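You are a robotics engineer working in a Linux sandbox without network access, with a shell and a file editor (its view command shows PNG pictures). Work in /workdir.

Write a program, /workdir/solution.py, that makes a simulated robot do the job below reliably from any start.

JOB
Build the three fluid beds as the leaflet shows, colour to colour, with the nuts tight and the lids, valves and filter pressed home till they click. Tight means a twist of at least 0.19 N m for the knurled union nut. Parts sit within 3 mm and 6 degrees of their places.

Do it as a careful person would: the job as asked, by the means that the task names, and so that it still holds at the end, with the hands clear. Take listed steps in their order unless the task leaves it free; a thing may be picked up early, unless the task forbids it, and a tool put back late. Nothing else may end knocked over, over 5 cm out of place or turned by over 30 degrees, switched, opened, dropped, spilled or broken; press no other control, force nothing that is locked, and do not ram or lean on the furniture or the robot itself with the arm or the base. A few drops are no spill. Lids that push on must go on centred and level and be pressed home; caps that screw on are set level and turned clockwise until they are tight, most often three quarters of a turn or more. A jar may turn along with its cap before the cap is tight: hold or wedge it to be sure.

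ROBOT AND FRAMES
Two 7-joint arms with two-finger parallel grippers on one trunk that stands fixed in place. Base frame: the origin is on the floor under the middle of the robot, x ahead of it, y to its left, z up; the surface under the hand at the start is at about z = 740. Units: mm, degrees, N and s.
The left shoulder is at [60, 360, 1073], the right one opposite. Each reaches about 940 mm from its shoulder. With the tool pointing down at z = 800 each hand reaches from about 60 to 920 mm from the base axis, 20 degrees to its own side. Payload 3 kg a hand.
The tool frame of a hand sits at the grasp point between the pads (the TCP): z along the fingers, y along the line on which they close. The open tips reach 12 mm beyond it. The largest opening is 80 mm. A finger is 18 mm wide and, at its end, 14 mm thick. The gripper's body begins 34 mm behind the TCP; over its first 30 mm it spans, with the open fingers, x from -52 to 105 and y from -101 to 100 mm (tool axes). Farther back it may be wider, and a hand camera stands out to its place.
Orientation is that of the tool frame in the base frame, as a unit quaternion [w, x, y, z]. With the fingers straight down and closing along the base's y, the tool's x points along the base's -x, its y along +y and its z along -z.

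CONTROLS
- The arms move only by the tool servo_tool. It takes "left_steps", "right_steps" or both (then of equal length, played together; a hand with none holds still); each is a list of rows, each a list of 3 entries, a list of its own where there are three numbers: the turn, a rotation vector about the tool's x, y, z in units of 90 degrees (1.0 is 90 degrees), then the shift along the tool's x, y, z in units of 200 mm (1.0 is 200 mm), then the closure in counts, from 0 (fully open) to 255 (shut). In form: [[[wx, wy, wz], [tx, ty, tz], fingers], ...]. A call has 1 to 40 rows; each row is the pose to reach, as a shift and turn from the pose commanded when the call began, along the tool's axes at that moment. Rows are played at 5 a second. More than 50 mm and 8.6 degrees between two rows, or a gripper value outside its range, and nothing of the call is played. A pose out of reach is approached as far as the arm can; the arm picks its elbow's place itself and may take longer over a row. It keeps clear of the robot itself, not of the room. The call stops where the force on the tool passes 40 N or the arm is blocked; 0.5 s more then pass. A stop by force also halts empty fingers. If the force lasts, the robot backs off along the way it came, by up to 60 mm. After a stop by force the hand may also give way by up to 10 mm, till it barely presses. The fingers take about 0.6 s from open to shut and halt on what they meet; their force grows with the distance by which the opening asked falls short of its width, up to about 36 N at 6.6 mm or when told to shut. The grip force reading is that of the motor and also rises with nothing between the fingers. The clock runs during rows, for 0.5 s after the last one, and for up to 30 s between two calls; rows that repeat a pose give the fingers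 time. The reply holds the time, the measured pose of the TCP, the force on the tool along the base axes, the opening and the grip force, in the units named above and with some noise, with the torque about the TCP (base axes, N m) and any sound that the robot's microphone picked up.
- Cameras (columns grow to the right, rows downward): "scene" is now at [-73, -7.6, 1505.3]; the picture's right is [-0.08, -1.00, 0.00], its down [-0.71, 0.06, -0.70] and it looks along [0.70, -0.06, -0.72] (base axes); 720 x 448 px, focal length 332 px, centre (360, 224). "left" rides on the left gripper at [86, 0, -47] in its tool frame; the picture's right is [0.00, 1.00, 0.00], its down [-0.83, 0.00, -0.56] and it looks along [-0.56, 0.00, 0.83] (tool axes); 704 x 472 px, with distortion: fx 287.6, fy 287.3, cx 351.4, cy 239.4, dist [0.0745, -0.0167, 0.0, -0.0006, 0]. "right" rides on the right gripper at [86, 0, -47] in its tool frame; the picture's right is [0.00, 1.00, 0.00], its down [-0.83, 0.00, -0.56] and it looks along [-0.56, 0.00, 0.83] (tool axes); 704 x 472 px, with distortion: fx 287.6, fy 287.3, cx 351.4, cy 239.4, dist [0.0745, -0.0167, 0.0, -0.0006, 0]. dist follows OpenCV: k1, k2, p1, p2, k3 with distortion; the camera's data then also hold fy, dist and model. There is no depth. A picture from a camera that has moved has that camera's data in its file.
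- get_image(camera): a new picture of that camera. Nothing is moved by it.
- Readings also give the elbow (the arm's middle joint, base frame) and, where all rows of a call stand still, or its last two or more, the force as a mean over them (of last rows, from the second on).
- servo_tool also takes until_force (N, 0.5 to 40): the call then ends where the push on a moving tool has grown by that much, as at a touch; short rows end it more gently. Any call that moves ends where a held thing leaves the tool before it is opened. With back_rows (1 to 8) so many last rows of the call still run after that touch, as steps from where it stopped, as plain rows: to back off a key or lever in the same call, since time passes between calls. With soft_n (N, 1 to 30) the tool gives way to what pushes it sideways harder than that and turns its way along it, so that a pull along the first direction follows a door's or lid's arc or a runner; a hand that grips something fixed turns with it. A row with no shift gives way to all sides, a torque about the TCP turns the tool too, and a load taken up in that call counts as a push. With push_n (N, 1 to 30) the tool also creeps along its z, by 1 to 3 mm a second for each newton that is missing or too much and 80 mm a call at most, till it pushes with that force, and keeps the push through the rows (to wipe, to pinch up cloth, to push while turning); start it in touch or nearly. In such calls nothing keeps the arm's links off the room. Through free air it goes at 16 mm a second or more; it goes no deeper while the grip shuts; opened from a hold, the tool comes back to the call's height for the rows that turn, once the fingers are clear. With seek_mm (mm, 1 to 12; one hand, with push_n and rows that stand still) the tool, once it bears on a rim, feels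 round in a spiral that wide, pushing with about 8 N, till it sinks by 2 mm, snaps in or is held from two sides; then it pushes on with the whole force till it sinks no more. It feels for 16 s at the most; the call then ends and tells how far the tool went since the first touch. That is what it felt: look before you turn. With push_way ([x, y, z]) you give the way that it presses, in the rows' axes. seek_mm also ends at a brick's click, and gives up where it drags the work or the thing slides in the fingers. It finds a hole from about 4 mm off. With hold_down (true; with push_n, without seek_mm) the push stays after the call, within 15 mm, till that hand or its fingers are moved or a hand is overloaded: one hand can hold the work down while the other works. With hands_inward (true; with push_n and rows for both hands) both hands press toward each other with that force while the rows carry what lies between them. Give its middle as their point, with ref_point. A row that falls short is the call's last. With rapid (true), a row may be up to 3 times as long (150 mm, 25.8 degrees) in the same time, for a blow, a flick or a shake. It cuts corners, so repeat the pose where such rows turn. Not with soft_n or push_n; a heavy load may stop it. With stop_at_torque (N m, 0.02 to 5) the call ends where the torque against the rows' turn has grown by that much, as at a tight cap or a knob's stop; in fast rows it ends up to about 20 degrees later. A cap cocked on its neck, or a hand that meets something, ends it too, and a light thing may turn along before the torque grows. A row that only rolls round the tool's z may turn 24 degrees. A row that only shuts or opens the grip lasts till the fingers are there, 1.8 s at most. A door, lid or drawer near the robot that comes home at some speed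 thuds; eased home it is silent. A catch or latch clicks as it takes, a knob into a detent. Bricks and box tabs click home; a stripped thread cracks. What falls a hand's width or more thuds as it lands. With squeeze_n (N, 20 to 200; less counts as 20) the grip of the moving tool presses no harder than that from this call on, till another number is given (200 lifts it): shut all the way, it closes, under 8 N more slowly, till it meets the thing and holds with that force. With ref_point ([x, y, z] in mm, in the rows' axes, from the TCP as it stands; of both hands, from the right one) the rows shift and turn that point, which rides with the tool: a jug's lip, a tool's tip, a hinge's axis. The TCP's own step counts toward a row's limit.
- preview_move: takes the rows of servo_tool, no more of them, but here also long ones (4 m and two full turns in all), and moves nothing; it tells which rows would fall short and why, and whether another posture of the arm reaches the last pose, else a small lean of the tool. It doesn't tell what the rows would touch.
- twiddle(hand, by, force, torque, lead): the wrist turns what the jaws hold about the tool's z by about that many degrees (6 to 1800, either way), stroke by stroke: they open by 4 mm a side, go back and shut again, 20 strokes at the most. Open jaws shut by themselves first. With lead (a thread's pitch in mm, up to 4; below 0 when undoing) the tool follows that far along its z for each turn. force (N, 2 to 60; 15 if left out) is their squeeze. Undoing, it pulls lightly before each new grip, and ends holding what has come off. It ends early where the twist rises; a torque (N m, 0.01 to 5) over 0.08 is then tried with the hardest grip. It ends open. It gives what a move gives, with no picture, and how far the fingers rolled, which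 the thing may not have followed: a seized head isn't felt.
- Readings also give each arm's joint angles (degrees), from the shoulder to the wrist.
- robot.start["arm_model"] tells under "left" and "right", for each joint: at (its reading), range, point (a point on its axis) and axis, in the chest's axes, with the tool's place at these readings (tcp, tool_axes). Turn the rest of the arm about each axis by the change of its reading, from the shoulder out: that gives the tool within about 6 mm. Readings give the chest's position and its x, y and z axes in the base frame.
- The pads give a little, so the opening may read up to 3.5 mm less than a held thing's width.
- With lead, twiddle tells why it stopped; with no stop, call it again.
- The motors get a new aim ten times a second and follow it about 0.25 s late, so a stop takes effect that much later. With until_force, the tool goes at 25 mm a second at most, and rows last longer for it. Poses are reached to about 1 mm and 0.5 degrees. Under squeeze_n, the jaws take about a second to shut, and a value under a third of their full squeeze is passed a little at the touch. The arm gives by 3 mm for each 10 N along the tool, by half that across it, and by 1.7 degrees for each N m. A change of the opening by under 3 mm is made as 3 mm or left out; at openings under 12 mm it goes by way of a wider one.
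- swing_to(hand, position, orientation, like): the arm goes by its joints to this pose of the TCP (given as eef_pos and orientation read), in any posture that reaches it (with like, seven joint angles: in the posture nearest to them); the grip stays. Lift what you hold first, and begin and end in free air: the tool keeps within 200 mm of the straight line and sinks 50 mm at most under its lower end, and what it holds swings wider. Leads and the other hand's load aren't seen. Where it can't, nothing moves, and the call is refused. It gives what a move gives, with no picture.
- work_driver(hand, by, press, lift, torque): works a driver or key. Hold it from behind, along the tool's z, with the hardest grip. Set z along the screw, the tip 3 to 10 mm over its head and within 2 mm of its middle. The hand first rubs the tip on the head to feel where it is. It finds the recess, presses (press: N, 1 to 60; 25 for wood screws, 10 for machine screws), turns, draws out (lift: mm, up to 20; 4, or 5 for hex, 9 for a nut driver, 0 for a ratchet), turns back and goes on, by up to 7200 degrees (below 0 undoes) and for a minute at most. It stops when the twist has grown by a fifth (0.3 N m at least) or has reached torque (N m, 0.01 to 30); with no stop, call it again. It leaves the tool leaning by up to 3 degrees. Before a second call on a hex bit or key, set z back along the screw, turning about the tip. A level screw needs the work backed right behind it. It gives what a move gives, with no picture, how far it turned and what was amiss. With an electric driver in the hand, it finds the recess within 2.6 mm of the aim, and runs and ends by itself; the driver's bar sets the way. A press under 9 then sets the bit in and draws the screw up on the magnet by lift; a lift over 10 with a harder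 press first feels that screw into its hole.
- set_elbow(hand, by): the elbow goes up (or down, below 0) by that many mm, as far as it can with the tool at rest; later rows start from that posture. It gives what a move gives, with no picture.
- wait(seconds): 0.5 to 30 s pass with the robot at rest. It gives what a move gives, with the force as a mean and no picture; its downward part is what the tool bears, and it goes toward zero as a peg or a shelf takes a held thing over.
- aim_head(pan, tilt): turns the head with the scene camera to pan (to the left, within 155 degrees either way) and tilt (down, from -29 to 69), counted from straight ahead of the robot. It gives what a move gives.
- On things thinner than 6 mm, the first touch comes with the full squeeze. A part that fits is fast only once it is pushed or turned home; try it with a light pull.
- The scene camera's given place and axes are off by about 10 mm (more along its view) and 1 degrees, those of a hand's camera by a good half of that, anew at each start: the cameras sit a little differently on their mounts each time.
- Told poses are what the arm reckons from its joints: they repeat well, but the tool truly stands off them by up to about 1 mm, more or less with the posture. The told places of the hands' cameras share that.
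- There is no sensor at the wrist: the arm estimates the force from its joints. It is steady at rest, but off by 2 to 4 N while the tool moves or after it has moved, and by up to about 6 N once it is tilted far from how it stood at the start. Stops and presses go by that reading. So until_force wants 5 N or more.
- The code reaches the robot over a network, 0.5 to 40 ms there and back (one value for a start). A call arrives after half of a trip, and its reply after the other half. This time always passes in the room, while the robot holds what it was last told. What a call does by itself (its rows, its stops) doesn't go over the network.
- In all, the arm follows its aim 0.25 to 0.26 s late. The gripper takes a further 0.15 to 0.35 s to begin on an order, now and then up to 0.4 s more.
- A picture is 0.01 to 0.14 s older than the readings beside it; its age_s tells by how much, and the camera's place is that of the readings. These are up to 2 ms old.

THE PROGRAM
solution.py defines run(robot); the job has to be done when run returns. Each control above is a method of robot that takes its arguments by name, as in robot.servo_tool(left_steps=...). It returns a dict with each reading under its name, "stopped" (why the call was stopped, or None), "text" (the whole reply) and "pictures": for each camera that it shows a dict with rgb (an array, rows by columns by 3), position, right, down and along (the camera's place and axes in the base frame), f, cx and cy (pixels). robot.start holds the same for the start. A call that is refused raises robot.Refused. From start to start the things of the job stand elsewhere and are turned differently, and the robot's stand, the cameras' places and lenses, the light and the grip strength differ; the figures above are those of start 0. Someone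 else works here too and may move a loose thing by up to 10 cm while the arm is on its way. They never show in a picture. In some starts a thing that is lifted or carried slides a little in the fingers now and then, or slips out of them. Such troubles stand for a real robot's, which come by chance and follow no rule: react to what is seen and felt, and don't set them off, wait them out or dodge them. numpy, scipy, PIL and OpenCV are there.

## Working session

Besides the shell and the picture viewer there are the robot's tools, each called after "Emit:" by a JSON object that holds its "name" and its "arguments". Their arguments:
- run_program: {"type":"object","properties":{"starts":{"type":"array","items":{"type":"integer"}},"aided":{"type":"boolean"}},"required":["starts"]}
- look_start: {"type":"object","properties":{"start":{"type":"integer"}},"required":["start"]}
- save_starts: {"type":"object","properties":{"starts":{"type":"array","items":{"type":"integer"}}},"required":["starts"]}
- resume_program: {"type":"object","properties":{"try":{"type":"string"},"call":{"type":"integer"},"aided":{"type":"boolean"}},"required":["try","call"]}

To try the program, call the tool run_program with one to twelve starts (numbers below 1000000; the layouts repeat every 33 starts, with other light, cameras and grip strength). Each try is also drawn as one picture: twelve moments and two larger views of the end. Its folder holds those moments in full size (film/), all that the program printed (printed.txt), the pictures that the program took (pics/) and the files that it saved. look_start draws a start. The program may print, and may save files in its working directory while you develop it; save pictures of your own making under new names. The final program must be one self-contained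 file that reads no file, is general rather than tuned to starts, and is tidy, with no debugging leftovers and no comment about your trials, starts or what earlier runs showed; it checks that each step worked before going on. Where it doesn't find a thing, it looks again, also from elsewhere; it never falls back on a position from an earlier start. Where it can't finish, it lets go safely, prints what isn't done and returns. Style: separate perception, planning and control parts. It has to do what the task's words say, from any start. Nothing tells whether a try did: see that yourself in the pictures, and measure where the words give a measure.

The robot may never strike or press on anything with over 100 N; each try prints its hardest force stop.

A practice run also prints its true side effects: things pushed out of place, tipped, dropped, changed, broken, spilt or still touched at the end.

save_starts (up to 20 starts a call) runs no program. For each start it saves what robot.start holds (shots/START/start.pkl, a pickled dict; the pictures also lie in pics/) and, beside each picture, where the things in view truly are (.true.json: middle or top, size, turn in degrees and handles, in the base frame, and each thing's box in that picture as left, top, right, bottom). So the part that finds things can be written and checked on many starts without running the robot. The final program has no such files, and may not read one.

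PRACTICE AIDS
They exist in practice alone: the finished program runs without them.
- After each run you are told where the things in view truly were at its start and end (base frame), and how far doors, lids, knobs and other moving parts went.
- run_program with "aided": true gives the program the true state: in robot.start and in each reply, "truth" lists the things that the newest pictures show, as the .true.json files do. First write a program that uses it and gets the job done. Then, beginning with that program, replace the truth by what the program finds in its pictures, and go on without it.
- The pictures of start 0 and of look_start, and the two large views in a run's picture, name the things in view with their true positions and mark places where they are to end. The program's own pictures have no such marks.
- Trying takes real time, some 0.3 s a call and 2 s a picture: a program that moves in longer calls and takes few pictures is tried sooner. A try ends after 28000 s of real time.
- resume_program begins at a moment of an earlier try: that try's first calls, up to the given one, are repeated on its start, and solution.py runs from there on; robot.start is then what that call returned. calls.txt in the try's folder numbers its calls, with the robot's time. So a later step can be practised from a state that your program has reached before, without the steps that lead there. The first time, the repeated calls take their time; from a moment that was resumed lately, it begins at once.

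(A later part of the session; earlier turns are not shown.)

```bash
cd /workdir/dev/src; cat a_head.py i_job.py
```

```text
"""Builds the three fluid beds of the leaflet with a two-armed robot.

The file has five parts: the kit's measures, perception (pictures to poses), planning (reach,
clearance, grasps, free spots), control (arm and jaws) and the job itself.
Units are mm, degrees and N; poses are in the base frame unless a name says otherwise.
"""
import re
from collections import Counter
from contextlib import suppress
from dataclasses import dataclass, field, replace
from functools import lru_cache, partial
from itertools import permutations, product

import cv2
import numpy as np
from scipy.ndimage import binary_opening, distance_transform_edt, gaussian_filter1d, maximum_filter
from scipy.spatial.transform import Rotation

# ======================================================================================
# The kit
# ======================================================================================

TABLE_Z = 740.0
BED_COLOURS = ("purple", "green", "orange")

# Manifold frame: origin on the plate's top under the middle socket, x away from the labels.
PLATE_X, PLATE_Y, PLATE_HEIGHT = (-84.2, 40.2), (-179.8, 140.0), 28.0
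SOCKET_Y = (95.0, 0.0, -95.0)
SOCKET_HEIGHT, COLLAR_RADIUS = 23.4, 35.9
VALVE_HOLES = [np.array([-64.0, y, 0.0]) for y in SOCKET_Y]
FILTER_HOLE = np.array([-34.0, -158.0, 0.0])
HOLES = [(hole, 4.6) for hole in VALVE_HOLES] + [(FILTER_HOLE, 6.1)]

# The wooden valve rack; its frame lies in the middle of its top.
RACK_X, RACK_Y, RACK_HEIGHT = (-26.5, 26.5), (-103.0, 103.0), 18.0
RACK_HOLE_Y = (77.5, 27.5, -22.5, -77.5)

# Every part is a stack of hollow cylinders along its axis, which points up when it is fitted:
# (from, to, inner radius, outer radius, colour). "own" stands for the colour of its bed.
SHAPES = {
    "disc": [(-5, 5, 0, 22.3, "cream")],
    "ring": [(-4, 4, 17.2, 22.4, "black")],
    "tube": [(-31, -27.5, 17, 22.4, "white"), (-27.5, -9, 17, 20.05, "white"),
             (-9, 17.5, 17, 20.05, "own"), (17.5, 31, 17, 20.05, "white")],
    "nut": [(-9.5, 6, 25.8, 29.5, "grey"), (6, 9.5, 20.7, 29.5, "grey")],
    "lid": [(-7.5, 3.5, 20.3, 23.5, "own"), (3.5, 7.5, 0, 23.5, "own")],
    "valve": [(-17.7, -8.7, 0, 4.1, "brass"), (-8.7, 2.6, 0, 7.2, "brass"),
              (2.6, 6, 0, 2.5, "brass"), (6, 18, 0, 8.6, "red")],
    "filter": [(-27.7, -18, 0, 5.8, "blue"), (-18, -10, 0, 12.8, "blue"), (-10, 8, 0, 12.2, "white"),
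               (8, 14.8, 0, 12.8, "blue"), (14.8, 27.7, 0, 3.2, "blue")],
    "socket": [(-SOCKET_HEIGHT, 0, 22.9, 25.6, "grey")],
}
BEVELS = {"disc": 1.2, "ring": 1.3, "tube": 0.6, "nut": 0.6, "lid": 1.1, "valve": 0.6}
KEY_COLOUR = {"disc": "cream", "ring": "black", "tube": "own", "nut": "grey", "lid": "own",
              "valve": "red", "filter": "blue"}
STUB_LENGTH = 9.3
LYING_SLOPE = {"valve": 6.5, "tube": -2.4}

# The leaflet's steps in their order. For each part, the height of its middle over the plate when it
# is home, and when it first meets the mouth that takes it.
HEIGHTS = {"disc": (8.0, 28.4), "ring": (17.0, 27.4), "tube": (52.0, 54.4), "nut": (23.7, 92.5),
           "lid": (79.5, 90.5), "valve": (9.3, 17.7), "filter": (18.8, 27.7)}
NUT_PITCH, NUT_TRAVEL = 3.0, 9.0
# The hand can't follow these parts all the way: it lets them go with its TCP at this height over the plate.
RELEASE_HEIGHT = {"disc": 36.2, "ring": 36.2, "nut": 52.0}

UP = np.array([0.0, 0.0, 1.0])


class Trouble(Exception):
    """A step did not work; it may be tried again."""


def unit(v):
    v = np.asarray(v, float)
    return v / np.maximum(np.linalg.norm(v, axis=-1, keepdims=True), 1e-9)


def turn(axis, degrees):
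    return Rotation.from_rotvec(unit(axis) * np.radians(degrees)).as_matrix()


def heading(v):
    return float(np.degrees(np.arctan2(v[1], v[0])))


def direction(azimuth, elevation=0.0):
    a, e = np.radians([azimuth, elevation])
    return np.array([np.cos(a) * np.cos(e), np.sin(a) * np.cos(e), np.sin(e)])


def wrap(degrees):
    return (degrees + 180.0) % 360.0 - 180.0


def angle_between(a, b):
    return float(np.degrees(np.arccos(np.clip(np.dot(a, b), -1, 1))))


def flat_distance(a, b):
    return float(np.hypot(a[0] - b[0], a[1] - b[1]))


def at_height(point, z):
    return np.array([point[0], point[1], z], float)


def grid_points(xs, ys, zs):
    return np.array(list(product(xs, ys, zs)), float)


def corner_distance(a, b):
    """Signed distance to a solid, from the distances beyond two of its faces that meet squarely."""
    return np.hypot(np.maximum(a, 0), np.maximum(b, 0)) + np.minimum(np.maximum(a, b), 0)


@dataclass
class Frame:
    """A level frame, such as the manifold's."""
    origin: np.ndarray
    yaw: float

    def to_base(self, points):
        return np.asarray(points, float) @ turn(UP, self.yaw).T + self.origin

    def from_base(self, points):
        return (np.asarray(points, float) - self.origin) @ turn(UP, self.yaw)


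@dataclass(eq=False)
class Block:
    """A box on the table, with its frame on its top."""
    frame: Frame
    x: tuple
    y: tuple

    def beyond(self, points):
        """How far points lie outside it, seen from above."""
        local = self.frame.from_base(points)
        dx, dy = (np.abs(local[..., i] - np.mean(ends)) - np.ptp(ends) / 2
                  for i, ends in enumerate((self.x, self.y)))
        return corner_distance(dx, dy)

    def distance(self, points):
        return corner_distance(self.beyond(points), points[..., 2] - self.frame.origin[2])

# ======================================================================================
# The job
# ======================================================================================

# Views of the manifold for a camera's calibration: yaw, lean, distance.
CALIBRATION_VIEWS = [(0, -20, 260), (35, -15, 200), (0, 15, 210), (-45, -15, 190), (-95, 0, 230), (-135, 0, 230)]
# Where each camera looks to cover its half of the table, in the manifold's frame.
SURVEY_SPOTS = {"left": [(-170, 60), (30, 60), (170, 60), (170, 310), (10, 310), (-170, 310)],
                "right": [(-170, -160), (30, -160), (170, -160), (170, -400), (10, -400), (-170, -400)]}
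SNAP_KINDS, SNAP_FORCE = ("lid", "valve", "filter"), 32.0
# The opening at which the fingertips bear on a part's top.
TAMP_OPENING = {"disc": 10, "ring": 10, "tube": 22, "nut": 45, "lid": 10, "valve": 0, "filter": 0}
# The torque reading is noisy, so a nut is tight when its mean is high over a few strokes, or fair over many.
TORQUE_LIMIT, TIGHT_MEANS = 0.5, {3: 0.46, 6: 0.34, 12: 0.25}
ATTEMPTS, TOUCHES = 10, 24


def is_tight(torques):
    return any(sum(torques[-count:]) > count * mean for count, mean in TIGHT_MEANS.items())


class Job:
    def __init__(self, robot):
        self.robot = robot
        self.arms = {side: Arm(robot, side) for side in ("left", "right")}
        self.arm = None
        self.held = None
        self.bench = self.planner = None
        self.tight = []

    # ---------------------------------------------------------------- getting about

    @staticmethod
    def draw_back(arm):
        """Takes a hand up and away from the work, and puts its elbow back in place."""
        high = at_height(arm.aim, max(arm.aim[2], CLEAR_HEIGHT))
        free = np.clip(high, [460, -380, 0], [600, 380, READY_HEIGHT])
        arm.follow([(high, arm.aim_rotation)], pace=25.0)
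        arm.follow([(free, arm.aim_rotation)])
        arm.take_posture(free, TOOL_DOWN)

    def park(self, arm):
        self.draw_back(arm)
        home = np.array([400.0, 390.0 * arm.reach.sign, PARKED_HEIGHT])
        arm.follow([(home, TOOL_DOWN)], pace=48.0)
        arm.take_posture(home, TOOL_DOWN)

    def use(self, side):
        if self.arm and self.arm.side != side:
            self.park(self.arm)
        self.arm = self.arms[side]
        if self.arm.position[2] > READY_HEIGHT + 100 or self.arm.reach.has_drifted(self.arm.joints):
            self.draw_back(self.arm)
        return self.arm

    def go(self, position, rotation):
        arm = self.arm
        try:
            arm.travel(self.planner.route(arm.side, arm.joints, arm.pose, (position, rotation), arm.width, self.held),
                       pace=40.0, rest=1)
        except Trouble as trouble:
            if "left the tool" not in str(trouble):
                self.planner.shun(arm.side, position, rotation)
                self.draw_back(arm)
            raise

    def look_down(self, side, target, distance=190.0, yaw=0.0, lean=-20.0):
        self.use(side)
        self.go(*self.planner.overlook(side, target, distance, yaw, lean))
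        return self.arm.look()

    # ---------------------------------------------------------------- finding things

    def survey(self):
        for arm in self.arms.values():
            self.park(arm)
        rough = self.find_manifold()
        frames, views = {}, []
        for side in ("right", "left"):
            frames[side], close_views = self.calibrate_hand(self.use(side), rough)
            views += close_views
            for x, y in SURVEY_SPOTS[side]:
                views.append(self.look_from_high(frames[side].to_base([x, y, -PLATE_HEIGHT]), 300, 0, -20))
        seats = plan_seats(collar_colours(close_views, frames["left"]))
        self.bench = Bench(frames, seats, views)
        self.planner = Planner(self.bench, {side: arm.reach for side, arm in self.arms.items()})
        self.find_missing()

    def find_manifold(self):
        for pan, tilt in ((0, 47), (-20, 42), (20, 52)):
            self.robot.aim_head(pan=pan, tilt=tilt)
            frame = spot_manifold(View(self.robot.get_image(camera="scene")["pictures"]["scene"]))
            if frame:
                return frame
        raise Trouble("the manifold is not to be seen")

    def look_from_high(self, target, distance, yaw, lean):
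        poses = [view_pose(target, distance, yaw, lean + more) for more in range(0, 55, 5)]
        self.arm.follow([next((pose for pose in poses if self.arm.reach.allows(*pose, 8)), poses[-1])], rest=2)
        return self.arm.look()

    def calibrate_hand(self, arm, frame):
        views, holes = [], []
        for spin in (0, -15, 15):
            for yaw, lean, distance in CALIBRATION_VIEWS:
                view = self.look_from_high(frame.to_base([-35, -20, 0]), distance,
                                           frame.yaw + arm.reach.sign * (yaw + spin), lean)
                pixels = find_holes(view, frame, *((30, 2) if views else (60, 8)))
                if pixels is not None:
                    frame = frame if views else frame_from_holes(view, pixels, frame.origin[2])
                    views, holes = views + [view], holes + [pixels]
            if len(views) >= 4:
                fitted, mount, quality = calibrate(views, holes, frame)
                if quality > 0.65:
                    arm.mount = mount
                    return fitted, views
                views, holes = [], []
        raise Trouble(f"the {arm.side} camera can't make out the manifold")

    def find_missing(self, near=None):
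        """Looks for parts that aren't accounted for: round one place first, then all over the table."""
        bench = self.bench
        if near is not None and bench.missing():
            self.look_round(self.arm.side, [(near, 0, -20), (near, -70, 12), (near, 35, 12)])
            self.find_in_seats(near)
        for (shift, yaw), side in product(((-40, -50), (20, -140)), sorted(self.arms, key=self.arm.side.__ne__)):
            self.look_round(side, [(bench.frames[side].to_base([x + shift, y, 0]), yaw, -10)
                                   for x, y in SURVEY_SPOTS[side]])
        if bench.missing():
            raise Trouble("can't find: " + ", ".join(f"{colour} {kind}".strip() for kind, colour in bench.missing()))

    def look_round(self, side, looks):
        """Takes these looks (place, yaw, lean) for as long as a part is missing."""
        bench, views = self.bench, []
        for place, yaw, lean in looks:
            if bench.missing():
                with suppress(Trouble):
                    self.use(side).jaws(80)
                    views.append(self.look_down(side, at_height(place, TABLE_Z), 260, yaw * self.arm.reach.sign, lean))
                    if len(views) > 1:
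                        bench.search(views[-4:], side)
        if views:
            bench.search(views, side, propped=True)

    def find_in_seats(self, near):
        """Takes a missing part as fitted if it has fallen into a seat of its own near this place."""
        bench = self.bench
        for seat in bench.open_seats():
            place = bench.frames[self.arm.side].to_base(seat.centre)
            if (seat.kind, seat.colour) in bench.missing() and flat_distance(place, near) < 70:
                with suppress(Trouble):
                    self.check(seat)

    # ---------------------------------------------------------------- picking and putting down

    def take(self, part, plan):
        """Picks a part up. `plan(sides)` gives the grasp, anew after each closer look."""
        grasp = plan(self.arms)
        arm = self.use(grasp.side)
        arm.jaws(80)
        views = [self.look_down(arm.side, part.centre, 190, tool_yaw(grasp.rotation), 5 if part.kind == "tube" else -20)]
        self.bench.clutter.carve(views)
        for closer in (True, False):
            self.bench.measure(part, views, arm.side)
            grasp = plan([arm.side], grasp.rotation)
            if grasp is None:
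                raise Trouble(f"the {part} can't be taken as planned")
            if closer or not np.allclose(grasp.rotation, arm.rotation, atol=0.1):
                self.go(at_height(grasp.position, max(part.top + 32, grasp.position[2] + 45)), grasp.rotation)
            arm.jaws(grasp.opening)
            if closer:
                views.append(arm.look())
        self.grip(part, grasp)

    def grip(self, part, grasp):
        arm = self.arm
        arm.settle(at_height(grasp.position, arm.position[2]), grasp.rotation, (0.7, 0.7, 2))
        if arm.lower(grasp.position[2], pace=5.0) > 2.5:
            arm.shift(30 * UP)
            self.planner.shun(arm.side, grasp.position, grasp.rotation)
            raise Trouble(f"the fingers met something beside the {part}")
        arm.relax()
        arm.settle(at_height(grasp.position, max(arm.position[2] - 0.5, grasp.position[2])), grasp.rotation, 0.5)
        self.bench.loose.remove(part)
        arm.shut(200 if part.kind in SNAP_KINDS else 24)
        if abs(arm.width - grasp.width + 1) > 4.5:
            arm.jaws(grasp.opening)
            arm.shift(30 * UP)
            raise Trouble(f"the fingers missed the {part}")
        self.held, arm.clicked = centred(part.held_by(*arm.pose)), False
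        arm.shift(30 * UP, pace=12.0)

    def look_at_held(self):
        """Brings the held part's pose in the fingers up to date; gives the view."""
        self.arm.shift(0 * UP, rest=1)
        if not self.arm.holding:
            raise Trouble(f"the {self.held} is not in the fingers")
        view = self.arm.look()
        self.held = find_held(view, self.held, self.arm.pose) or self.held
        return view

    def put_down(self, elevation):
        arm = self.arm
        spot, yaw = self.planner.resting_place(self.held, elevation, arm.side)
        position, rotation = resting_pose(self.held, spot, yaw, elevation)
        self.go(position + 22 * UP, rotation)
        arm.lower(position[2] + 0.3)
        arm.relax()
        self.bench.loose.append(self.held.carried(*arm.pose).resting_on(spot[2]))
        self.let_go(self.bench.loose[-1].top)

    def let_go(self, top):
        arm = self.arm
        arm.jaws(arm.width + 10)
        self.held = None
        arm.shift(max(top + 22 - arm.position[2], 15) * UP, pace=12.0)

    def set_aside(self, part, depth=0):
        """Moves a part to where it is easy to take, or else a part that is in its way."""
        if self.planner.moving_grasp(part, self.arms):
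            self.take(part, partial(self.planner.moving_grasp, part))
            return self.put_down(resting_elevation(part))
        blocker = self.planner.blocker(part)
        if blocker is None or depth > 2:
            raise Trouble(f"no hand can get at the {part}")
        return self.set_aside(blocker, depth + 1)

    def fetch(self, seat):
        """Gets a part for this seat into a hand, held so that it can be fitted."""
        for _ in range(6):
            parts = [part for part in self.bench.loose if (part.kind, part.colour) == (seat.kind, seat.colour)]
            part = max(parts, key=lambda part: part.centre[1])
            if self.planner.fitting_grasp(part, seat, self.arms):
                return self.take(part, partial(self.planner.fitting_grasp, part, seat))
            self.set_aside(part)
        raise Trouble(f"the {seat} can't be got hold of in the right way")

    # ---------------------------------------------------------------- fitting

    def line_up(self, seat):
        """Holds the part over its seat and measures both; gives the tool's last pose and how far in the part is then."""
        arm, bench = self.arm, self.bench
        frame, mouth = bench.frames[arm.side], at_height(seat.centre, HEIGHTS[seat.kind][1])
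        yaw = self.planner.fitting_yaw(self.held, seat, arm.side)
        if yaw is not None:
            self.go(*holding_pose(self.held, frame.to_base(mouth) + 16 * UP, yaw))
            view = self.look_at_held()
            frame = refit_frame(view, frame, bench.fitted, [self.held.carried(*arm.pose)], frame.to_base(seat.centre))
        if yaw is None or lean_for(self.held, 90)[1] > 2 or self.planner.fitting_yaw(self.held, seat, arm.side) is None:
            raise Trouble(f"the {seat} sits badly in the fingers")
        position, rotation = fitting_pose(self.held, seat, frame, yaw)
        return position, rotation, holding_pose(self.held, frame.to_base(mouth), yaw)[0][2] - position[2]

    def insert(self, seat):
        """Lowers the held part into its seat; where it meets the rim instead, it is lifted and tried close by."""
        arm = self.arm
        position, rotation, depth = self.line_up(seat)
        above, misses = position + (depth + 3) * UP, []
        entered = position[2] + (depth - 1.3 if seat.kind in STATIONS else min(depth / 2, 6))
        arm.clicked = False
        while arm.position[2] > position[2] + min(depth / 2, 6) and not arm.clicked:
            if len(misses) == TOUCHES:
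                raise Trouble(f"the {seat} doesn't go into its seat")
            if misses:
                arm.shift((above[2] - arm.aim[2]) * UP, pace=8.0)
            arm.settle(above + likeliest_offset(misses, tool_yaw(rotation)), rotation)
            arm.lower(position[2] - (0 if seat.kind in RELEASE_HEIGHT else 3), pace=4.0 if depth > 20 else 2.0)
            misses.append(arm.position - position)
            if seat.kind in SNAP_KINDS and arm.position[2] < entered:
                arm.press(SNAP_FORCE, position[2] - 4)
                entered = arm.position[2] - 1.3
        arm.relax()
        self.let_go(max(self.held.carried(*arm.pose).top, above[2] - 15))

    def fit(self, seat):
        if seat in self.bench.open_seats():
            self.fetch(seat)
            self.insert(seat)
            self.check(seat)

    def inspect(self, body):
        """Looks at a fitted part, if need be from several sides; gives it as seen and how far too high it stands."""
        bench, side = self.bench, self.arm.side
        frame, others = bench.frames[side], [other for other in bench.fitted if other is not body]
        for yaw in (-25, 25, 0):
            view = self.look_down(side, frame.to_base(body.centre), 150, yaw * self.arm.reach.sign,
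                                  0 if body.kind in ("disc", "ring") else 18)
            manifold = Manifold(refit_frame(view, frame, bench.fitted, [], frame.to_base(body.centre)), others)
            seen = find_seated(view, body, manifold)
            if seen:
                return seen, manifold.frame.from_base(seen.centre)[2] - body.centre[2]
        bench.fitted.remove(body)
        raise Trouble(f"the {body} is not in its seat")

    def check(self, seat):
        """Counts a seat as filled if its part sits right and, if it is a push fit, has been pressed home."""
        body = replace(seat, centre=seat.centre + NUT_TRAVEL * UP * (seat.kind == "nut"))
        self.bench.fitted.append(body)
        home = self.bench.frames[self.arm.side].origin[2] + body.top
        for _ in range(3):
            seen, rise = self.inspect(body)
            if abs(rise) < 2.8 and seen.tilt < 6 and (self.arm.clicked or body.kind not in SNAP_KINDS):
                return
            rise = self.tamp(seen, home)
            if abs(rise) < 2:
                return
            if rise < 0:
                break
        else:
            self.bench.loose.append(seen)
        self.bench.fitted.remove(body)
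        raise Trouble(f"the {body} doesn't go home")

    def tamp(self, part, home):
        """Presses on a part with the fingertips; tells how far above the height `home` they then feel its top."""
        arm, opening = self.arm, TAMP_OPENING[part.kind]
        position, rotation = self.planner.tamping_pose(part, opening, arm.side)
        arm.jaws(opening)
        self.go(position + 10 * UP, rotation)
        arm.settle(position + 5 * UP, rotation)
        arm.clicked, end = False, position[2] + home - part.top
        arm.lower(end - 4, pace=1.5)
        arm.press(SNAP_FORCE if part.kind in SNAP_KINDS else 7, end - 3)
        felt = arm.position[2] - end
        arm.shift(35 * UP, pace=12.0)
        arm.jaws(60)
        return felt

    def tighten(self, nut):
        for _ in range(6):
            plan = self.planner.nut_strokes(nut, self.bench.loose)
            if plan.first - plan.last > 8:
                break
            self.set_aside(self.planner.nut_blocker(nut))
        self.use(plan.side)
        torques, most = [], 60 + 400 * NUT_TRAVEL / NUT_PITCH / (plan.first - plan.last)
        while not is_tight(torques) and len(torques) < most:
            self.work_nut(nut, plan, torques)
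        nut.centre = at_height(nut.centre, HEIGHTS["nut"][0])
        rise = self.inspect(nut)[1]
        if rise > 1.5 or not is_tight(torques):
            nut.centre = nut.centre + max(rise, 0) * UP
            raise Trouble("a nut is not yet down and tight")
        self.tight.append(nut)

    def work_nut(self, nut, plan, torques):
        """One spell of strokes, which ends before the nearly straight wrist has wound itself up."""
        arm, yaw = self.arm, plan.middle
        position, rotation = plan.pose(yaw)
        arm.jaws(68)
        if np.linalg.norm(position + 110 * UP - arm.position) > 10:
            self.go(position + 110 * UP, tool_rotation(yaw, 25))
        arm.take_posture(position + 110 * UP, rotation)
        arm.travel([(position + 60 * UP, rotation)], pace=25.0)
        try:
            if arm.lower(position[2], pace=5.0) > 3:
                raise Trouble("the hand met something beside a nut")
            drift, roll = np.zeros(3), arm.joints[4]
            for _ in range(40):
                slack = nut.centre[2] - HEIGHTS["nut"][0]
                stroke = plan.next(0 if TORQUE_LIMIT in torques[-3:] else 360 * slack / NUT_PITCH)
                first, last = stroke.first, stroke.last
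                arm.jaws(66, then=stroke.arc(yaw, first, drift))
                error = stroke.pose(first)[0] - arm.position
                if np.linalg.norm(error) > 2:
                    arm.shift(0.7 * error)
                drift += error if np.linalg.norm(error) > 2 else 0.3 * error
                arm.shut(stroke.squeeze)
                arc = stroke.arc(first, last, drift, sink=0.5 + NUT_PITCH * (first - last) / 360)
                torques.append(arm.twist(arc, plan.axis_point, TORQUE_LIMIT))
                yaw = first + wrap(tool_yaw(arm.rotation) - first)
                nut.centre = nut.centre - min(NUT_PITCH * (first - yaw) / 360, slack) * UP
                if is_tight(torques) or abs(arm.joints[4] - roll) > 28:
                    break
        finally:
            arm.jaws(68, then=plan.arc(yaw, plan.middle))
            arm.follow([(position + 110 * UP, rotation)], pace=20.0)
        arm.take_posture(position + 110 * UP, rotation)

    def make_room(self):
        for _ in self.bench.seats:
            part = self.planner.hemmed_in()
            if part:
                self.set_aside(part)

    # ---------------------------------------------------------------- the whole

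    def empty_hand(self):
        if self.held:
            self.arm.follow([(self.arm.aim, self.arm.aim_rotation)], rest=4)
        if self.held and self.arm.holding:
            self.put_down(resting_elevation(self.held.carried(*self.arm.pose)))
        self.held = None

    def persist(self, step, *arguments):
        """Does a step; after a mishap it empties the hand, finds what was lost and tries again."""
        for remaining in range(ATTEMPTS - 1, -1, -1):
            try:
                place = self.arm.position
                self.use(self.arm.side)
                self.empty_hand()
                self.find_missing(place)
                return step(*arguments)
            except Trouble as trouble:
                if not remaining:
                    raise
                print(f"Trying again: {trouble}.")

    def build(self):
        self.survey()
        for kind in HEIGHTS:
            self.build_step(kind)

    def build_step(self, kind):
        if kind == "tube":
            self.persist(self.make_room)
        for seat in self.bench.open_seats():
            if seat.kind == kind:
                self.persist(self.fit, seat)
        for nut in self.slack_nuts():
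            self.persist(self.tighten, nut)

    def slack_nuts(self):
        return [body for body in self.bench.fitted if body.kind == "nut" and body not in self.tight]

    def left_to_do(self):
        if self.bench is None:
            return "everything"
        counts = Counter([f"fit {seat}" for seat in self.bench.open_seats()] + ["tighten nut"] * len(self.slack_nuts()))
        return ", ".join(f"{step} ({count})" for step, count in counts.items())

    def withdraw(self):
        """Puts down whatever is held and takes the hand away."""
        if self.arm:
            with suppress(Trouble):
                self.empty_hand()
            with suppress(Trouble):
                self.park(self.arm)


def run(robot):
    job = Job(robot)
    try:
        job.build()
        print("The three fluid beds are built.")
    except Trouble as trouble:
        print(f"Stopped: {trouble}. Not done: {job.left_to_do()}.")
    job.withdraw()
```

```bash
cd /workdir/dev/src; cat c_body.py e_parts.py
```

```text
@dataclass(eq=False)
class Body:
    """A part and its pose."""
    kind: str
    centre: np.ndarray
    axis: np.ndarray = field(default_factory=UP.copy)
    colour: str = ""

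    def __str__(self):
        return f"{self.colour} {self.kind}".strip()

    @property
    def layers(self):
        return SHAPES[self.kind]

    @property
    def radius(self):
        return max(layer[3] for layer in self.layers)

    @property
    def tilt(self):
        return angle_between(self.axis, UP)

    @property
    def top(self):
        return self.centre[2] + self.extent(UP)

    @property
    def foot(self):
        return self.centre[2] - self.extent(-UP)

    def paint(self, colour):
        return self.colour if colour == "own" else colour

    def extent(self, way):
        """How far it reaches from its centre in this direction."""
        along = float(way @ self.axis)
        across = np.sqrt(max(1 - along ** 2, 0))
        return max(max(start * along, end * along) + outer * across for start, end, _, outer, _ in self.layers)

    def resting_on(self, floor):
        return replace(self, centre=at_height(self.centre, floor + self.extent(-UP)))

    def carried(self, position, rotation):
        """From the frame of a tool at this pose to the base frame."""
        return replace(self, centre=rotation @ self.centre + position, axis=rotation @ self.axis)

    def held_by(self, position, rotation):
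        return self.carried(-rotation.T @ position, rotation.T)

    def girth(self, start, end):
        return 2 * max(layer[3] for layer in self.layers if layer[1] > start and layer[0] < end)

    def rim_points(self):
        u, v = self.across()
        outward = circle(np.zeros(3), 1.0, 12)[0][:, :2] @ np.array([u, v])
        return np.vstack([self.centre + along * self.axis + layer[3] * outward
                          for layer in self.layers for along in layer[:2]])

    def across(self):
        first = unit(np.cross(self.axis, np.eye(3)[np.abs(self.axis).argmin()]))
        return first, np.cross(self.axis, first)

    def distance(self, points, hollow=False):
        """Signed distance of points to the part; its bore counts as filled unless it is taken as hollow."""
        local = points - self.centre
        along = local @ self.axis
        radial = np.sqrt(np.maximum((local ** 2).sum(-1) - along ** 2, 0))
        return np.min([corner_distance(np.maximum(radial - outer, inner - radial) if hollow else radial - outer,
                                       np.maximum(start - along, along - end))
                       for start, end, inner, outer, _ in self.layers], 0)

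    def hits(self, eye, rays):
        """For each ray, how far it goes to the part (inf if it misses) and the layer met (-1 in the bore)."""
        local = eye - self.centre
        height, climb = local @ self.axis, rays @ self.axis + 1e-9
        square = np.maximum(1 - climb ** 2, 1e-9)
        nearest = (height * climb - rays @ local) / square
        miss = local @ local - height ** 2 - square * nearest ** 2
        depth, layer = np.full(climb.shape, np.inf), np.full(climb.shape, -1)
        for index, (start, end, inner, outer, _) in enumerate(self.layers):
            ends = (start - height) / climb, (end - height) / climb
            wall, bore = (np.sqrt(np.maximum(r ** 2 - miss, 0) / square) for r in (outer - 0.05, inner))
            enter = np.maximum(np.minimum(*ends), nearest - wall)
            in_bore = np.abs(enter - nearest) < bore
            enter = np.where(in_bore, nearest + bore, enter)
            first = (enter < np.minimum(np.maximum(*ends), nearest + wall)) & (enter < depth)
            depth, layer = np.where(first, enter, depth), np.where(first, np.where(in_bore, -1, index), layer)
        return depth, layer

    def hides(self, points, eye):
        return self.hits(eye, unit(points - eye))[0] < np.linalg.norm(points - eye, axis=-1) - 0.8

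    def outline(self, eye, spacing=2.0):
        """Points on the edges that show from the eye, and the edges' directions there."""
        u, v = self.across()
        bevel, first, last = BEVELS.get(self.kind, 0.0), self.layers[0], self.layers[-1]
        rims = {(first[0], first[2], 0), (first[0], first[3], bevel), (last[1], last[2], 0), (last[1], last[3], bevel)}
        rims |= {(below[1], layer[3], 0) for below, above in zip(self.layers, self.layers[1:])
                 if below[3:] != above[3:] for layer in (below, above)}
        points, tangents, insets = [], [], []
        for along, radius, inset in sorted(rims):
            angles = np.linspace(0, 2 * np.pi, int(2 * np.pi * radius / spacing), endpoint=False)[:, None]
            outward = np.cos(angles) * u + np.sin(angles) * v
            points.append(self.centre + along * self.axis + radius * outward)
            tangents.append(np.cross(self.axis, outward))
            sight = eye - points[-1]
            steep = np.abs(sight @ self.axis) > np.abs((sight * outward).sum(1))
            insets.append(inset * np.where(steep[:, None], np.sign(along) * self.axis, outward))
        sideways = np.cross(self.axis, eye - self.centre)
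        away = np.linalg.norm(sideways)
        for start, end, _, radius, _ in self.layers:
            if away > radius + 1:
                share = radius / away
                spine = self.centre + np.arange(start + 0.7, end - 0.5, spacing)[:, None] * self.axis
                for side in (1, -1):
                    outward = side * np.sqrt(1 - share ** 2) * sideways + share * np.cross(sideways, self.axis)
                    points.append(spine + share * outward)
                    tangents.append(np.tile(self.axis, (len(spine), 1)))
                    insets.append(np.zeros_like(spine))
        points, tangents, insets = np.vstack(points), np.vstack(tangents), np.vstack(insets)
        shown = ~self.hides(points, eye)
        return (points - insets)[shown], tangents[shown]


def plan_seats(colours):
    """Every part in its finished place, in the manifold's frame and the leaflet's order."""
    seats = []
    for kind, (home, _) in HEIGHTS.items():
        places = {"valve": VALVE_HOLES, "filter": [FILTER_HOLE]}.get(kind, [(0, y) for y in SOCKET_Y])
        seats += [Body(kind, at_height(place, home), colour=colour if KEY_COLOUR[kind] == "own" else "")
                  for place, colour in zip(places, colours)]
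    return seats
# ======================================================================================
# Perception: the parts and what else is on the table
# ======================================================================================

# How a part shows in a map of its key colour: height, inner and outer radius, weight of the surround.
SPOTS = {"lid": (15, 0, 22, 0.8), "tube": (33, 0, 22, 0), "nut": (15, 20, 30, 0.8), "disc": (7, 0, 22, 0.8),
         "filter": (15, 0, 28, 0), "valve": (7, 0, 8, 0.8), "ring": (7, 16, 23, 0.8)}
FAIR_MERIT, SURE_MERIT = 0.5, 0.62


def vantage(sight, slanting):
    """How well a camera sees along this line: the nearer and steeper the better, but a tube's band needs a slant."""
    height = sight[..., 2]
    return 300 * (np.minimum(height, 2 * np.hypot(sight[..., 0], sight[..., 1])) if slanting else height) / (sight ** 2).sum(-1)


class Map:
    """A patch of the table seen from above."""

    def __init__(self, low, high, cell):
        self.low, self.cell = np.array(low[:2], float), cell
        xs, ys = (np.arange(low[i], high[i], cell) for i in range(2))
        self.points = np.stack(np.broadcast_arrays(xs[:, None], ys[None], 0.0), -1)

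    def index(self, points):
        cells = np.clip(np.rint((points[..., :2] - self.low) / self.cell), 0, np.array(self.points.shape[:2]) - 1)
        return cells[..., 0].astype(int), cells[..., 1].astype(int)

    def blend(self, views, heights, images_of, manifold, slanting=False):
        """Means of several images of each view over a surface, in favour of the views with the best vantage."""
        points = self.points + np.multiply.outer(heights, UP)
        total, weights = 0.0, 1e-3
        for view in views:
            pixels, sight = view.project(points), view.place - points
            seen = view.lookup(view.clear, pixels) > 0
            seen[seen] = ~manifold.hides(points[seen], view.place)
            weight = seen * vantage(sight, slanting) ** 3
            total = total + weight * np.array([view.lookup(image, pixels) for image in images_of(view)])
            weights = weights + weight
        return (total / weights).astype(np.float32)


def unhidden(view, points, screens):
    return view.sees(points) & ~np.any([screen.hides(points, view.place) for screen in screens], 0)


def colour_match(view, body, screens, shifts=np.zeros((1, 3))):
    """How well the part's colours fill its shape and end at its outline, for each shift of it.

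    Also gives how fully the part and its key colour show, from 0 to 1.
    """
    sight = unit(body.centre - view.place)
    u, v = Body("", body.centre, sight).across()
    steps = np.linspace(-1, 1, 37) * (max(body.extent(way) for way in (u, v, -u, -v)) + 5)
    rays = unit(body.centre - view.place + steps[:, None, None] * u + steps[None, :, None] * v)
    depth, layer = body.hits(view.place, rays)
    solid = np.isfinite(depth)
    points = view.place + rays * np.where(solid, depth, np.linalg.norm(body.centre - view.place))[..., None]
    shown, pixels = unhidden(view, points, screens), view.project(points)
    halo = shown & ~solid & (cv2.dilate(solid.astype(np.uint8), np.ones((5, 5), np.uint8)) > 0)
    moves = (view.project(body.centre + shifts) - view.project(body.centre))[:, None]
    total, key, weights, share = np.zeros(len(shifts)), np.zeros(len(shifts)), 1e-9, 0.0
    for colour in {entry[4] for entry in body.layers}:
        patch = shown & np.isin(layer, [i for i, entry in enumerate(body.layers) if entry[4] == colour])
        if patch.any() and halo.any():
            image, weight = likeness(view, body.paint(colour)), np.sqrt(patch.sum())
            inside, outside = (view.lookup(image, pixels[area] + moves).mean(1, dtype=float)
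                               for area in (patch, halo))
            total, weights = total + weight * (inside - outside), weights + weight
            if colour == KEY_COLOUR[body.kind]:
                key, share = inside - outside, min((shown & solid).sum() / solid.sum(), 7 * patch.sum() / solid.sum())
    return np.minimum(total / weights, 3 * key), float(share)


def mean_match(views, body, screens, shifts=np.zeros((1, 3))):
    matches, shares = zip(*(colour_match(view, body, screens, shifts) for view in views))
    return np.dot(shares, matches) / max(sum(shares), 0.3)


def fit_body(views, body, screens, slack, reaches=(5, 3, 2, 2)):
    """Lays a part's outline on the pictures' edges.

    `slack` is how far it may be off sideways, in height and in tilt. Gives the fitted part, and for
    each point of its outline that shows, the clarity of the nearest edge and its distance in pixels.
    """
    start = body
    weight = 1 / np.r_[slack[0], slack[0], slack[1], np.radians([slack[2]] * 2)] ** 2
    for reach in reaches:
        found, pivots = [np.zeros((0, 7))], np.array(body.across())
        for view in views:
            points, tangents = body.outline(view.place, 1.2 if body.radius < 15 else 2.5)
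            shown = unhidden(view, points, screens)
            if shown.any():
                offset, gain, clarity = view.find_edges(points[shown], tangents[shown], reach)
                tilting = np.cross(points[shown] - body.centre, gain) @ pivots.T
                found.append(np.column_stack([gain, tilting, offset, clarity]))
        rows, (offsets, clarity) = np.vstack(found)[:, :5], np.vstack(found).T[5:]
        if len(rows) < 15:
            return body, np.zeros(1), np.zeros(1)
        trust = np.sqrt(clarity)
        step = robust_step(rows * trust[:, None], offsets * trust, 0.3 * reach * (trust + 1e-6), weight,
                           np.r_[start.centre - body.centre, pivots @ np.cross(body.axis, start.axis)])
        body = replace(body, centre=body.centre + step[:3],
                       axis=Rotation.from_rotvec(step[3:] @ pivots).apply(body.axis))
    return body, clarity, np.abs(offsets - rows @ step)


def resting_ways(kind, propped):
    """The axes and heights over the floor at which a part can rest, freely or propped on other things."""
    round_part = kind in ("disc", "ring")
    if propped:
        slopes = (75, 55, 30, 0) + (() if round_part else (-30, -55, -75))
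        axes = [direction(azimuth, slope) for slope in slopes for azimuth in range(0, 360, 60 if abs(slope) > 60 else 30)]
        return list(product([UP, -UP][:2 - round_part] + axes, (0, 9, 18)))
    lying = [direction(azimuth, LYING_SLOPE.get(kind, 0.0)) for azimuth in range(0, 360, 20)]
    in_rack = [(UP, -STUB_LENGTH)] if kind in ("valve", "filter") else []
    return [(axis, 0) for axis in ([UP] if round_part else [UP, -UP] + lying)] + in_rack


def key_offset(kind):
    """Where along its axis a part shows its key colour."""
    return float(np.mean([layer[:2] for layer in SHAPES[kind] if layer[4] == KEY_COLOUR[kind]]))


def best_views(views, point, manifold, slanting):
    """The three nearest views that show the place round this point, steeply or at a slant."""
    probes = circle(point, 18, 8)[0]

    def worth(view):
        return unhidden(view, probes, [manifold]).mean() ** 2 * vantage(view.place - point, slanting)

    return sorted((view for view in views if worth(view) > 0), key=worth, reverse=True)[:3]


def colour_spots(patch, image, kind):
    """Places where a blended colour map looks like this kind of part, the likeliest first."""
    _, inner, outer, contrast = SPOTS[kind]
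    steps = np.arange(-18, 19) * patch.cell
    radial = np.hypot(steps[:, None], steps[None])
    core = (radial >= inner) & (radial <= outer)
    around = ~core & (radial < outer + 8)
    response = cv2.filter2D(image, -1, core / core.sum() - contrast * around / around.sum())
    response = cv2.GaussianBlur(response, (0, 0), 0.5 if contrast else 3.0)
    peaks = np.argwhere((response >= maximum_filter(response, 13)) & (response > 0.03))
    return [patch.points[i, j] for i, j in sorted(peaks, key=lambda ij: -response[tuple(ij)])]


def refine(views, body, manifold):
    """Fits a part that rests near the given pose; gives it and its merit from 0 to 1."""
    body, clarity, misses = fit_body(views, body, [manifold], (20.0, 1.0, 3.0 if body.tilt < 5 else 15.0))
    on_edges = np.mean((clarity > 0) & (misses < 1))
    return body, float(np.sqrt(on_edges * max(mean_match(views, body, [manifold])[0], 0.25 * on_edges)))


def settled(body, eye, floor):
    """The part as it would rest on this floor and look the same from the eye, if that is near its pose."""
    lying = direction(heading(body.axis), LYING_SLOPE.get(body.kind, 0.0))
    resting = replace(body, axis=max((UP, -UP, lying), key=lambda axis: axis @ body.axis)).resting_on(floor)
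    if angle_between(resting.axis, body.axis) > 8:
        resting = body.resting_on(floor)
    rise, sight = resting.centre[2] - body.centre[2], eye - body.centre
    return replace(resting, centre=body.centre + sight * rise / sight[2]) if -2.5 < rise < 6 else body


def best_fit(view, guesses, screens, slack):
    """Fits guesses at a part's pose to one close view, in favour of the first; None if the part isn't there."""
    fits = []
    for guess in guesses:
        body, clarity, misses = fit_body([view], guess, screens, slack, (8, 6, 4, 3, 2, 2))
        match = mean_match([view], body, screens)[0]
        if match > 0.1 and np.mean((clarity > 0) & (misses < 1)) > 0.35:
            fits.append((np.mean(clarity * np.exp(-misses ** 2)) * match * (1.12 if guess is guesses[0] else 1), body))
    return max(fits, key=lambda fit: fit[0], default=(0, None))[1]


def examine(views, kind, colour, spot, floor_at, manifold, propped):
    """The pose of a part that best explains a spot of colour, and its merit."""
    views = best_views(views, at_height(spot, floor_at(spot) + 8), manifold, slanting=kind == "tube")
    if not views:
        return None, 0.0
    steps = np.linspace(-1, 1, 15) * (28 if kind == "tube" or propped else 14)
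    shifts = grid_points(steps, steps, [0])
    guesses = []
    for floor, (axis, height) in product(set(floor_at(spot + shifts)), resting_ways(kind, propped)):
        body = Body(kind, spot - key_offset(kind) * axis, axis, colour).resting_on(floor + height)
        match = mean_match(views, body, [manifold], shifts) * (floor_at(body.centre + shifts) <= floor + 30 * propped)
        guesses.append((match.max(), replace(body, centre=body.centre + shifts[match.argmax()])))
    fits = [refine(views, body, manifold) for _, body in sorted(guesses, key=lambda guess: -guess[0])[:2 + 6 * propped]]
    best = max(fits, key=lambda fit: fit[1])
    return refine(views, best[0], manifold) if propped else best


def find_parts(views, patch, manifold, clutter, floor_at, wanted, known, propped):
    """Looks for the wanted parts, counted by (kind, colour), apart from those that are known."""
    found = []

    def taken(kind, place):
        others = found + known + manifold.bodies
        if propped:
            return clutter.surrounds(place) or any(flat_distance(place, other.centre) < 9 for other in others
                                                   if other.kind in (kind, "socket"))
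        return clutter.surrounds(place) or any(
            flat_distance(place, other.centre) < 0.8 * other.radius + 8 for other in others
            if other.kind == kind or "ring" not in (kind, other.kind) or other.radius > 23)

    maps = {}
    for height in {SPOTS[kind][0] for kind, _ in wanted}:
        names = [(kind, colour) for kind, colour in wanted if SPOTS[kind][0] == height]
        maps.update(zip(names, patch.blend(
            views, floor_at(patch.points) + height,
            lambda view: [likeness(view, colour or KEY_COLOUR[kind]) for kind, colour in names], manifold,
            slanting=names[0][0] == "tube")))
    for kind, colour in sorted(wanted, key=lambda name: list(SPOTS).index(name[0])):
        count, fair = wanted[kind, colour], []
        spots = [spot for spot in colour_spots(patch, maps[kind, colour], kind) if not taken(kind, spot)]
        for spot in spots[:count + (3 if propped else 8)]:
            body, merit = examine(views, kind, colour, spot, floor_at, manifold, propped)
            if (merit > FAIR_MERIT and not taken(kind, body.centre)
                    and all(flat_distance(body.centre, other.centre) > 12 for other, _ in fair)):
                fair.append((body, merit))
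            if sum(merit > SURE_MERIT for _, merit in fair) >= count:
                break
        found += [body for body, _ in sorted(fair, key=lambda fit: -fit[1])[:count]]
    return found


def find_held(view, held, pose):
    """How a part sits in the tool's frame, where it may have slid or swung; None if it is gone."""
    pads, slides = np.array([0.0, 0.0, 6.0]), grid_points(range(-8, 9, 2), [0], range(-4, 13, 2))
    guesses = []
    for swing in range(-40, 41, 10):
        pivot = turn([0, 1, 0], swing)
        swung = held.carried(pads - pivot @ pads, pivot)
        match = colour_match(view, swung.carried(*pose), [], slides @ pose[1].T)[0]
        match -= 0.005 * np.linalg.norm(slides, axis=1)
        guesses.append((match.max(), replace(swung, centre=swung.centre + slides[match.argmax()])))
    sight = unit(held.centre - CAMERA_PLACE)
    guesses = [held] + [replace(body, centre=body.centre + depth * sight) for depth in (-4, 0, 4)
                        for _, body in sorted(guesses, key=lambda guess: -guess[0])[:3]]
    seen = best_fit(view, [body.carried(*pose) for body in guesses], [], (1.0, 1.0, 3.0))
    if seen is None:
        return None
    seen = seen.held_by(*pose)
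    # One picture tells little of the depth and the swing, so small changes in them count for less.
    depth = (seen.centre - held.centre) @ sight
    if abs(depth) < 4.5 and angle_between(seen.axis, held.axis) < 5:
        seen.centre -= (0.75 if held.kind == "valve" else 0.5) * depth * sight
        seen.axis = unit(seen.axis + 3 * held.axis)
    return replace(seen, axis=centred(seen).axis)


def find_seated(view, seat, manifold):
    """The part in a seat, which may stand too high or cocked there; None if the seat is empty."""
    place = manifold.frame.to_base(seat.centre)
    if seat.kind == "ring":  # A socket's rim looks much like a ring, but doesn't hide the disc's edge.
        edge = circle(place - 4 * UP, 19.5, 60)[0]
        dark = view.lookup(likeness(view, "black"), view.project(edge[unhidden(view, edge, [manifold])]))
        if dark.sum() <= 0.7 * len(dark):
            return None
    guesses = [replace(seat, centre=place + rise * UP) for rise in (0, 3, 6, 9, 12, 16, 20)]
    return best_fit(view, guesses, [manifold], (0.1, 5.0, 3.0))


def find_rack(views, manifold):
    """The valve rack, told from the table's wood by its row of holes; None if it isn't there."""
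    frame = Frame(at_height(manifold.frame.origin, manifold.table + RACK_HEIGHT), manifold.frame.yaw)
    pattern = np.array([[0, y, 0] for y in RACK_HOLE_Y])
    for span, cell, yaws in ((360, 2.5, np.arange(-90, 90, 3)), (5, 0.5, np.arange(-3, 3.1, 0.25))):
        patch = Map(frame.origin - span - 90, frame.origin + span + 90, max(cell, 1.0))
        _, blue, light = patch.blend(views, frame.origin[2], hues, manifold)
        size = round(10 / patch.cell)
        rim = cv2.circle(np.zeros((2 * size + 1,) * 2, np.uint8), (size, size), size, 1)
        holes = np.clip(cv2.erode(light, rim) - light, 0, 0.5) * (cv2.dilate(blue, rim) < 0.12)
        holes = cv2.GaussianBlur(holes, (0, 0), 3 / patch.cell)

        def score(origins, rotation):
            return holes[patch.index(origins + pattern @ rotation.T)].mean(1)

        frame, merit = best_frame(score, frame.origin, (span, span), cell, frame.yaw + yaws)
    return Block(frame, RACK_X, RACK_Y) if merit > 0.15 else None


class Clutter:
    """All else on the table, such as the leaflet: the space through which no view sees bare wood."""

    CELL, LEVELS = 4.0, np.arange(0.0, 290.0, 12.0)

    def __init__(self, views, low, high, table, known):
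        self.patch, self.table = Map(low, high, self.CELL), table
        self.ground = self.patch.points + table * UP
        free = self._empty(views, self.ground).astype(np.uint8)
        top = cv2.fillConvexPoly(np.zeros_like(free), cv2.convexHull(cv2.findNonZero(free)), 1)
        self.to_edge = distance_transform_edt(np.pad(top, 1))[1:-1, 1:-1] * self.CELL
        unknown = np.min([solid.distance(self.ground) for solid in known], 0) > 8
        self.heights = ((free == 0) & unknown & (self.to_edge > 40)) * self.LEVELS[-1]
        self.carve(views)

    @staticmethod
    def _empty(views, points):
        for view in views:
            if "bare" not in view.cache:
                wood = cv2.erode((likeness(view, "wood") > 0.4) * view.clear, np.ones((7, 7)))
                view.cache["bare"] = cv2.dilate(wood, np.ones((5, 5))) > 0
        return np.any([view.lookup(view.cache["bare"], view.project(points)) & (points[..., 2] < view.place[2] - 40)
                       for view in views], 0)

    def carve(self, views, parts=()):
        """Takes away what these views show to be empty, and what has turned out to be these parts."""
        for part in parts:
            self.heights[part.distance(self.ground) < 8] = 0
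        self.heights *= binary_opening(self.heights > 0, np.ones((2, 2)))
        for height in self.LEVELS[:-1]:
            taller = self.heights > height
            self.heights[taller] = np.where(self._empty(views, self.ground[taller] + height * UP),
                                            height, self.heights[taller])
        cells = [cv2.distanceTransform((self.heights < height).astype(np.uint8), cv2.DIST_L2, 5)
                 for height in self.LEVELS[1:]]
        self.field = np.clip(np.stack(cells, -1) - 1, 0, 100) * self.CELL

    def distance(self, points):
        above = np.maximum(points[..., 2:] - self.table - self.LEVELS[1:], 0)
        return np.hypot(self.field[self.patch.index(points)], above).min(-1)

    def surrounds(self, place):
        """Whether a place lies on something large, as the leaflet's pictures of the parts do."""
        return np.mean(self.heights[self.patch.index(circle(place, 45, 24)[0])] > 0) > 0.6

    def wall(self, frame):
        """The wall that runs a little beyond the table's left edge."""
        edge = frame.from_base(self.ground[self.to_edge > 0])[:, 1].max()
        return Block(Frame(at_height(frame.origin, 2500), frame.yaw), (-2000, 2000), (edge + 32, edge + 1000))


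class Bench:
    """What is known of the table. Each arm has its own frame for the manifold, since each errs in its own way."""

    EXTENT = np.array([[-380.0, -660.0, 0.0], [400.0, 580.0, 0.0]])

    def __init__(self, frames, seats, views):
        self.frames, self.seats = frames, seats
        self.fitted, self.loose = [], []
        manifold = self.manifold()
        self.low, self.high = manifold.frame.origin + self.EXTENT
        self.rack = find_rack(views, manifold)
        self.clutter = Clutter(views, self.low, self.high, manifold.table, self.blocks())
        self.wall = self.clutter.wall(manifold.frame)
        self.search(views)

    def manifold(self, side=None, fitted=None):
        frames = [self.frames[side]] if side else list(self.frames.values())
        frame = Frame(np.mean([f.origin for f in frames], 0), float(np.mean([f.yaw for f in frames])))
        return Manifold(frame, self.fitted if fitted is None else fitted)

    def blocks(self, side=None):
        return [self.manifold(side).plate] + ([self.rack] if self.rack else [])

    def fixtures(self, side, fitted=None):
        return self.blocks(side) + self.manifold(side, fitted).bodies + [self.clutter, self.wall]

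    def floor_at(self, points, side=None):
        floor = np.full(np.shape(points)[:-1], self.manifold(side).table)
        for block in self.blocks(side):
            floor = np.where(block.beyond(points) < 0, block.frame.origin[2], floor)
        return floor

    def open_seats(self):
        return [seat for seat in self.seats if not any(
            body.kind == seat.kind and flat_distance(body.centre, seat.centre) < 1 for body in self.fitted)]

    def missing(self):
        return (Counter((seat.kind, seat.colour) for seat in self.seats)
                - Counter((body.kind, body.colour) for body in self.fitted + self.loose))

    def search(self, views, side=None, propped=False):
        """Forgets the parts that are no longer in their places, and looks for all that are missing."""
        manifold = self.manifold(side)
        self.loose = [part for part in self.loose if not self.is_gone(part, views[-1], manifold)]
        if self.missing():
            self.loose += find_parts(views, Map(self.low, self.high, 3.0), manifold, self.clutter,
                                     partial(self.floor_at, side=side), self.missing(), self.loose, propped)
            self.clutter.carve([], self.loose)

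    def is_gone(self, part, view, manifold):
        if np.linalg.norm(part.centre - view.place) > 380 or not view.sees(part.centre):
            return False
        screens = [manifold] + [other for other in self.loose if other is not part]
        match, share = colour_match(view, part, screens, grid_points([-2, 0, 2], [-2, 0, 2], [0]))
        return share > 0.6 and match.max() < 0.12

    def measure(self, part, views, side):
        """Brings a part's pose up to date from close views; raises Trouble if it isn't there."""
        self.search(views[-1:], side)
        if part in self.loose:
            manifold, shifts = self.manifold(side), grid_points(range(-10, 11), range(-10, 11), [0])
            rest = partial(settled, eye=views[-1].place, floor=self.floor_at(part.centre, side))
            moved = replace(part, centre=part.centre + shifts[mean_match(views, part, [manifold], shifts).argmax()])
            better, merit = max((refine(views, guess, manifold) for guess in (part, moved)), key=lambda fit: fit[1])
            if merit > 0.36:
                part.centre, part.axis = rest(better).centre, rest(better).axis
                return
            self.loose.remove(part)
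        raise Trouble(f"the {part} is no longer where it was")
```

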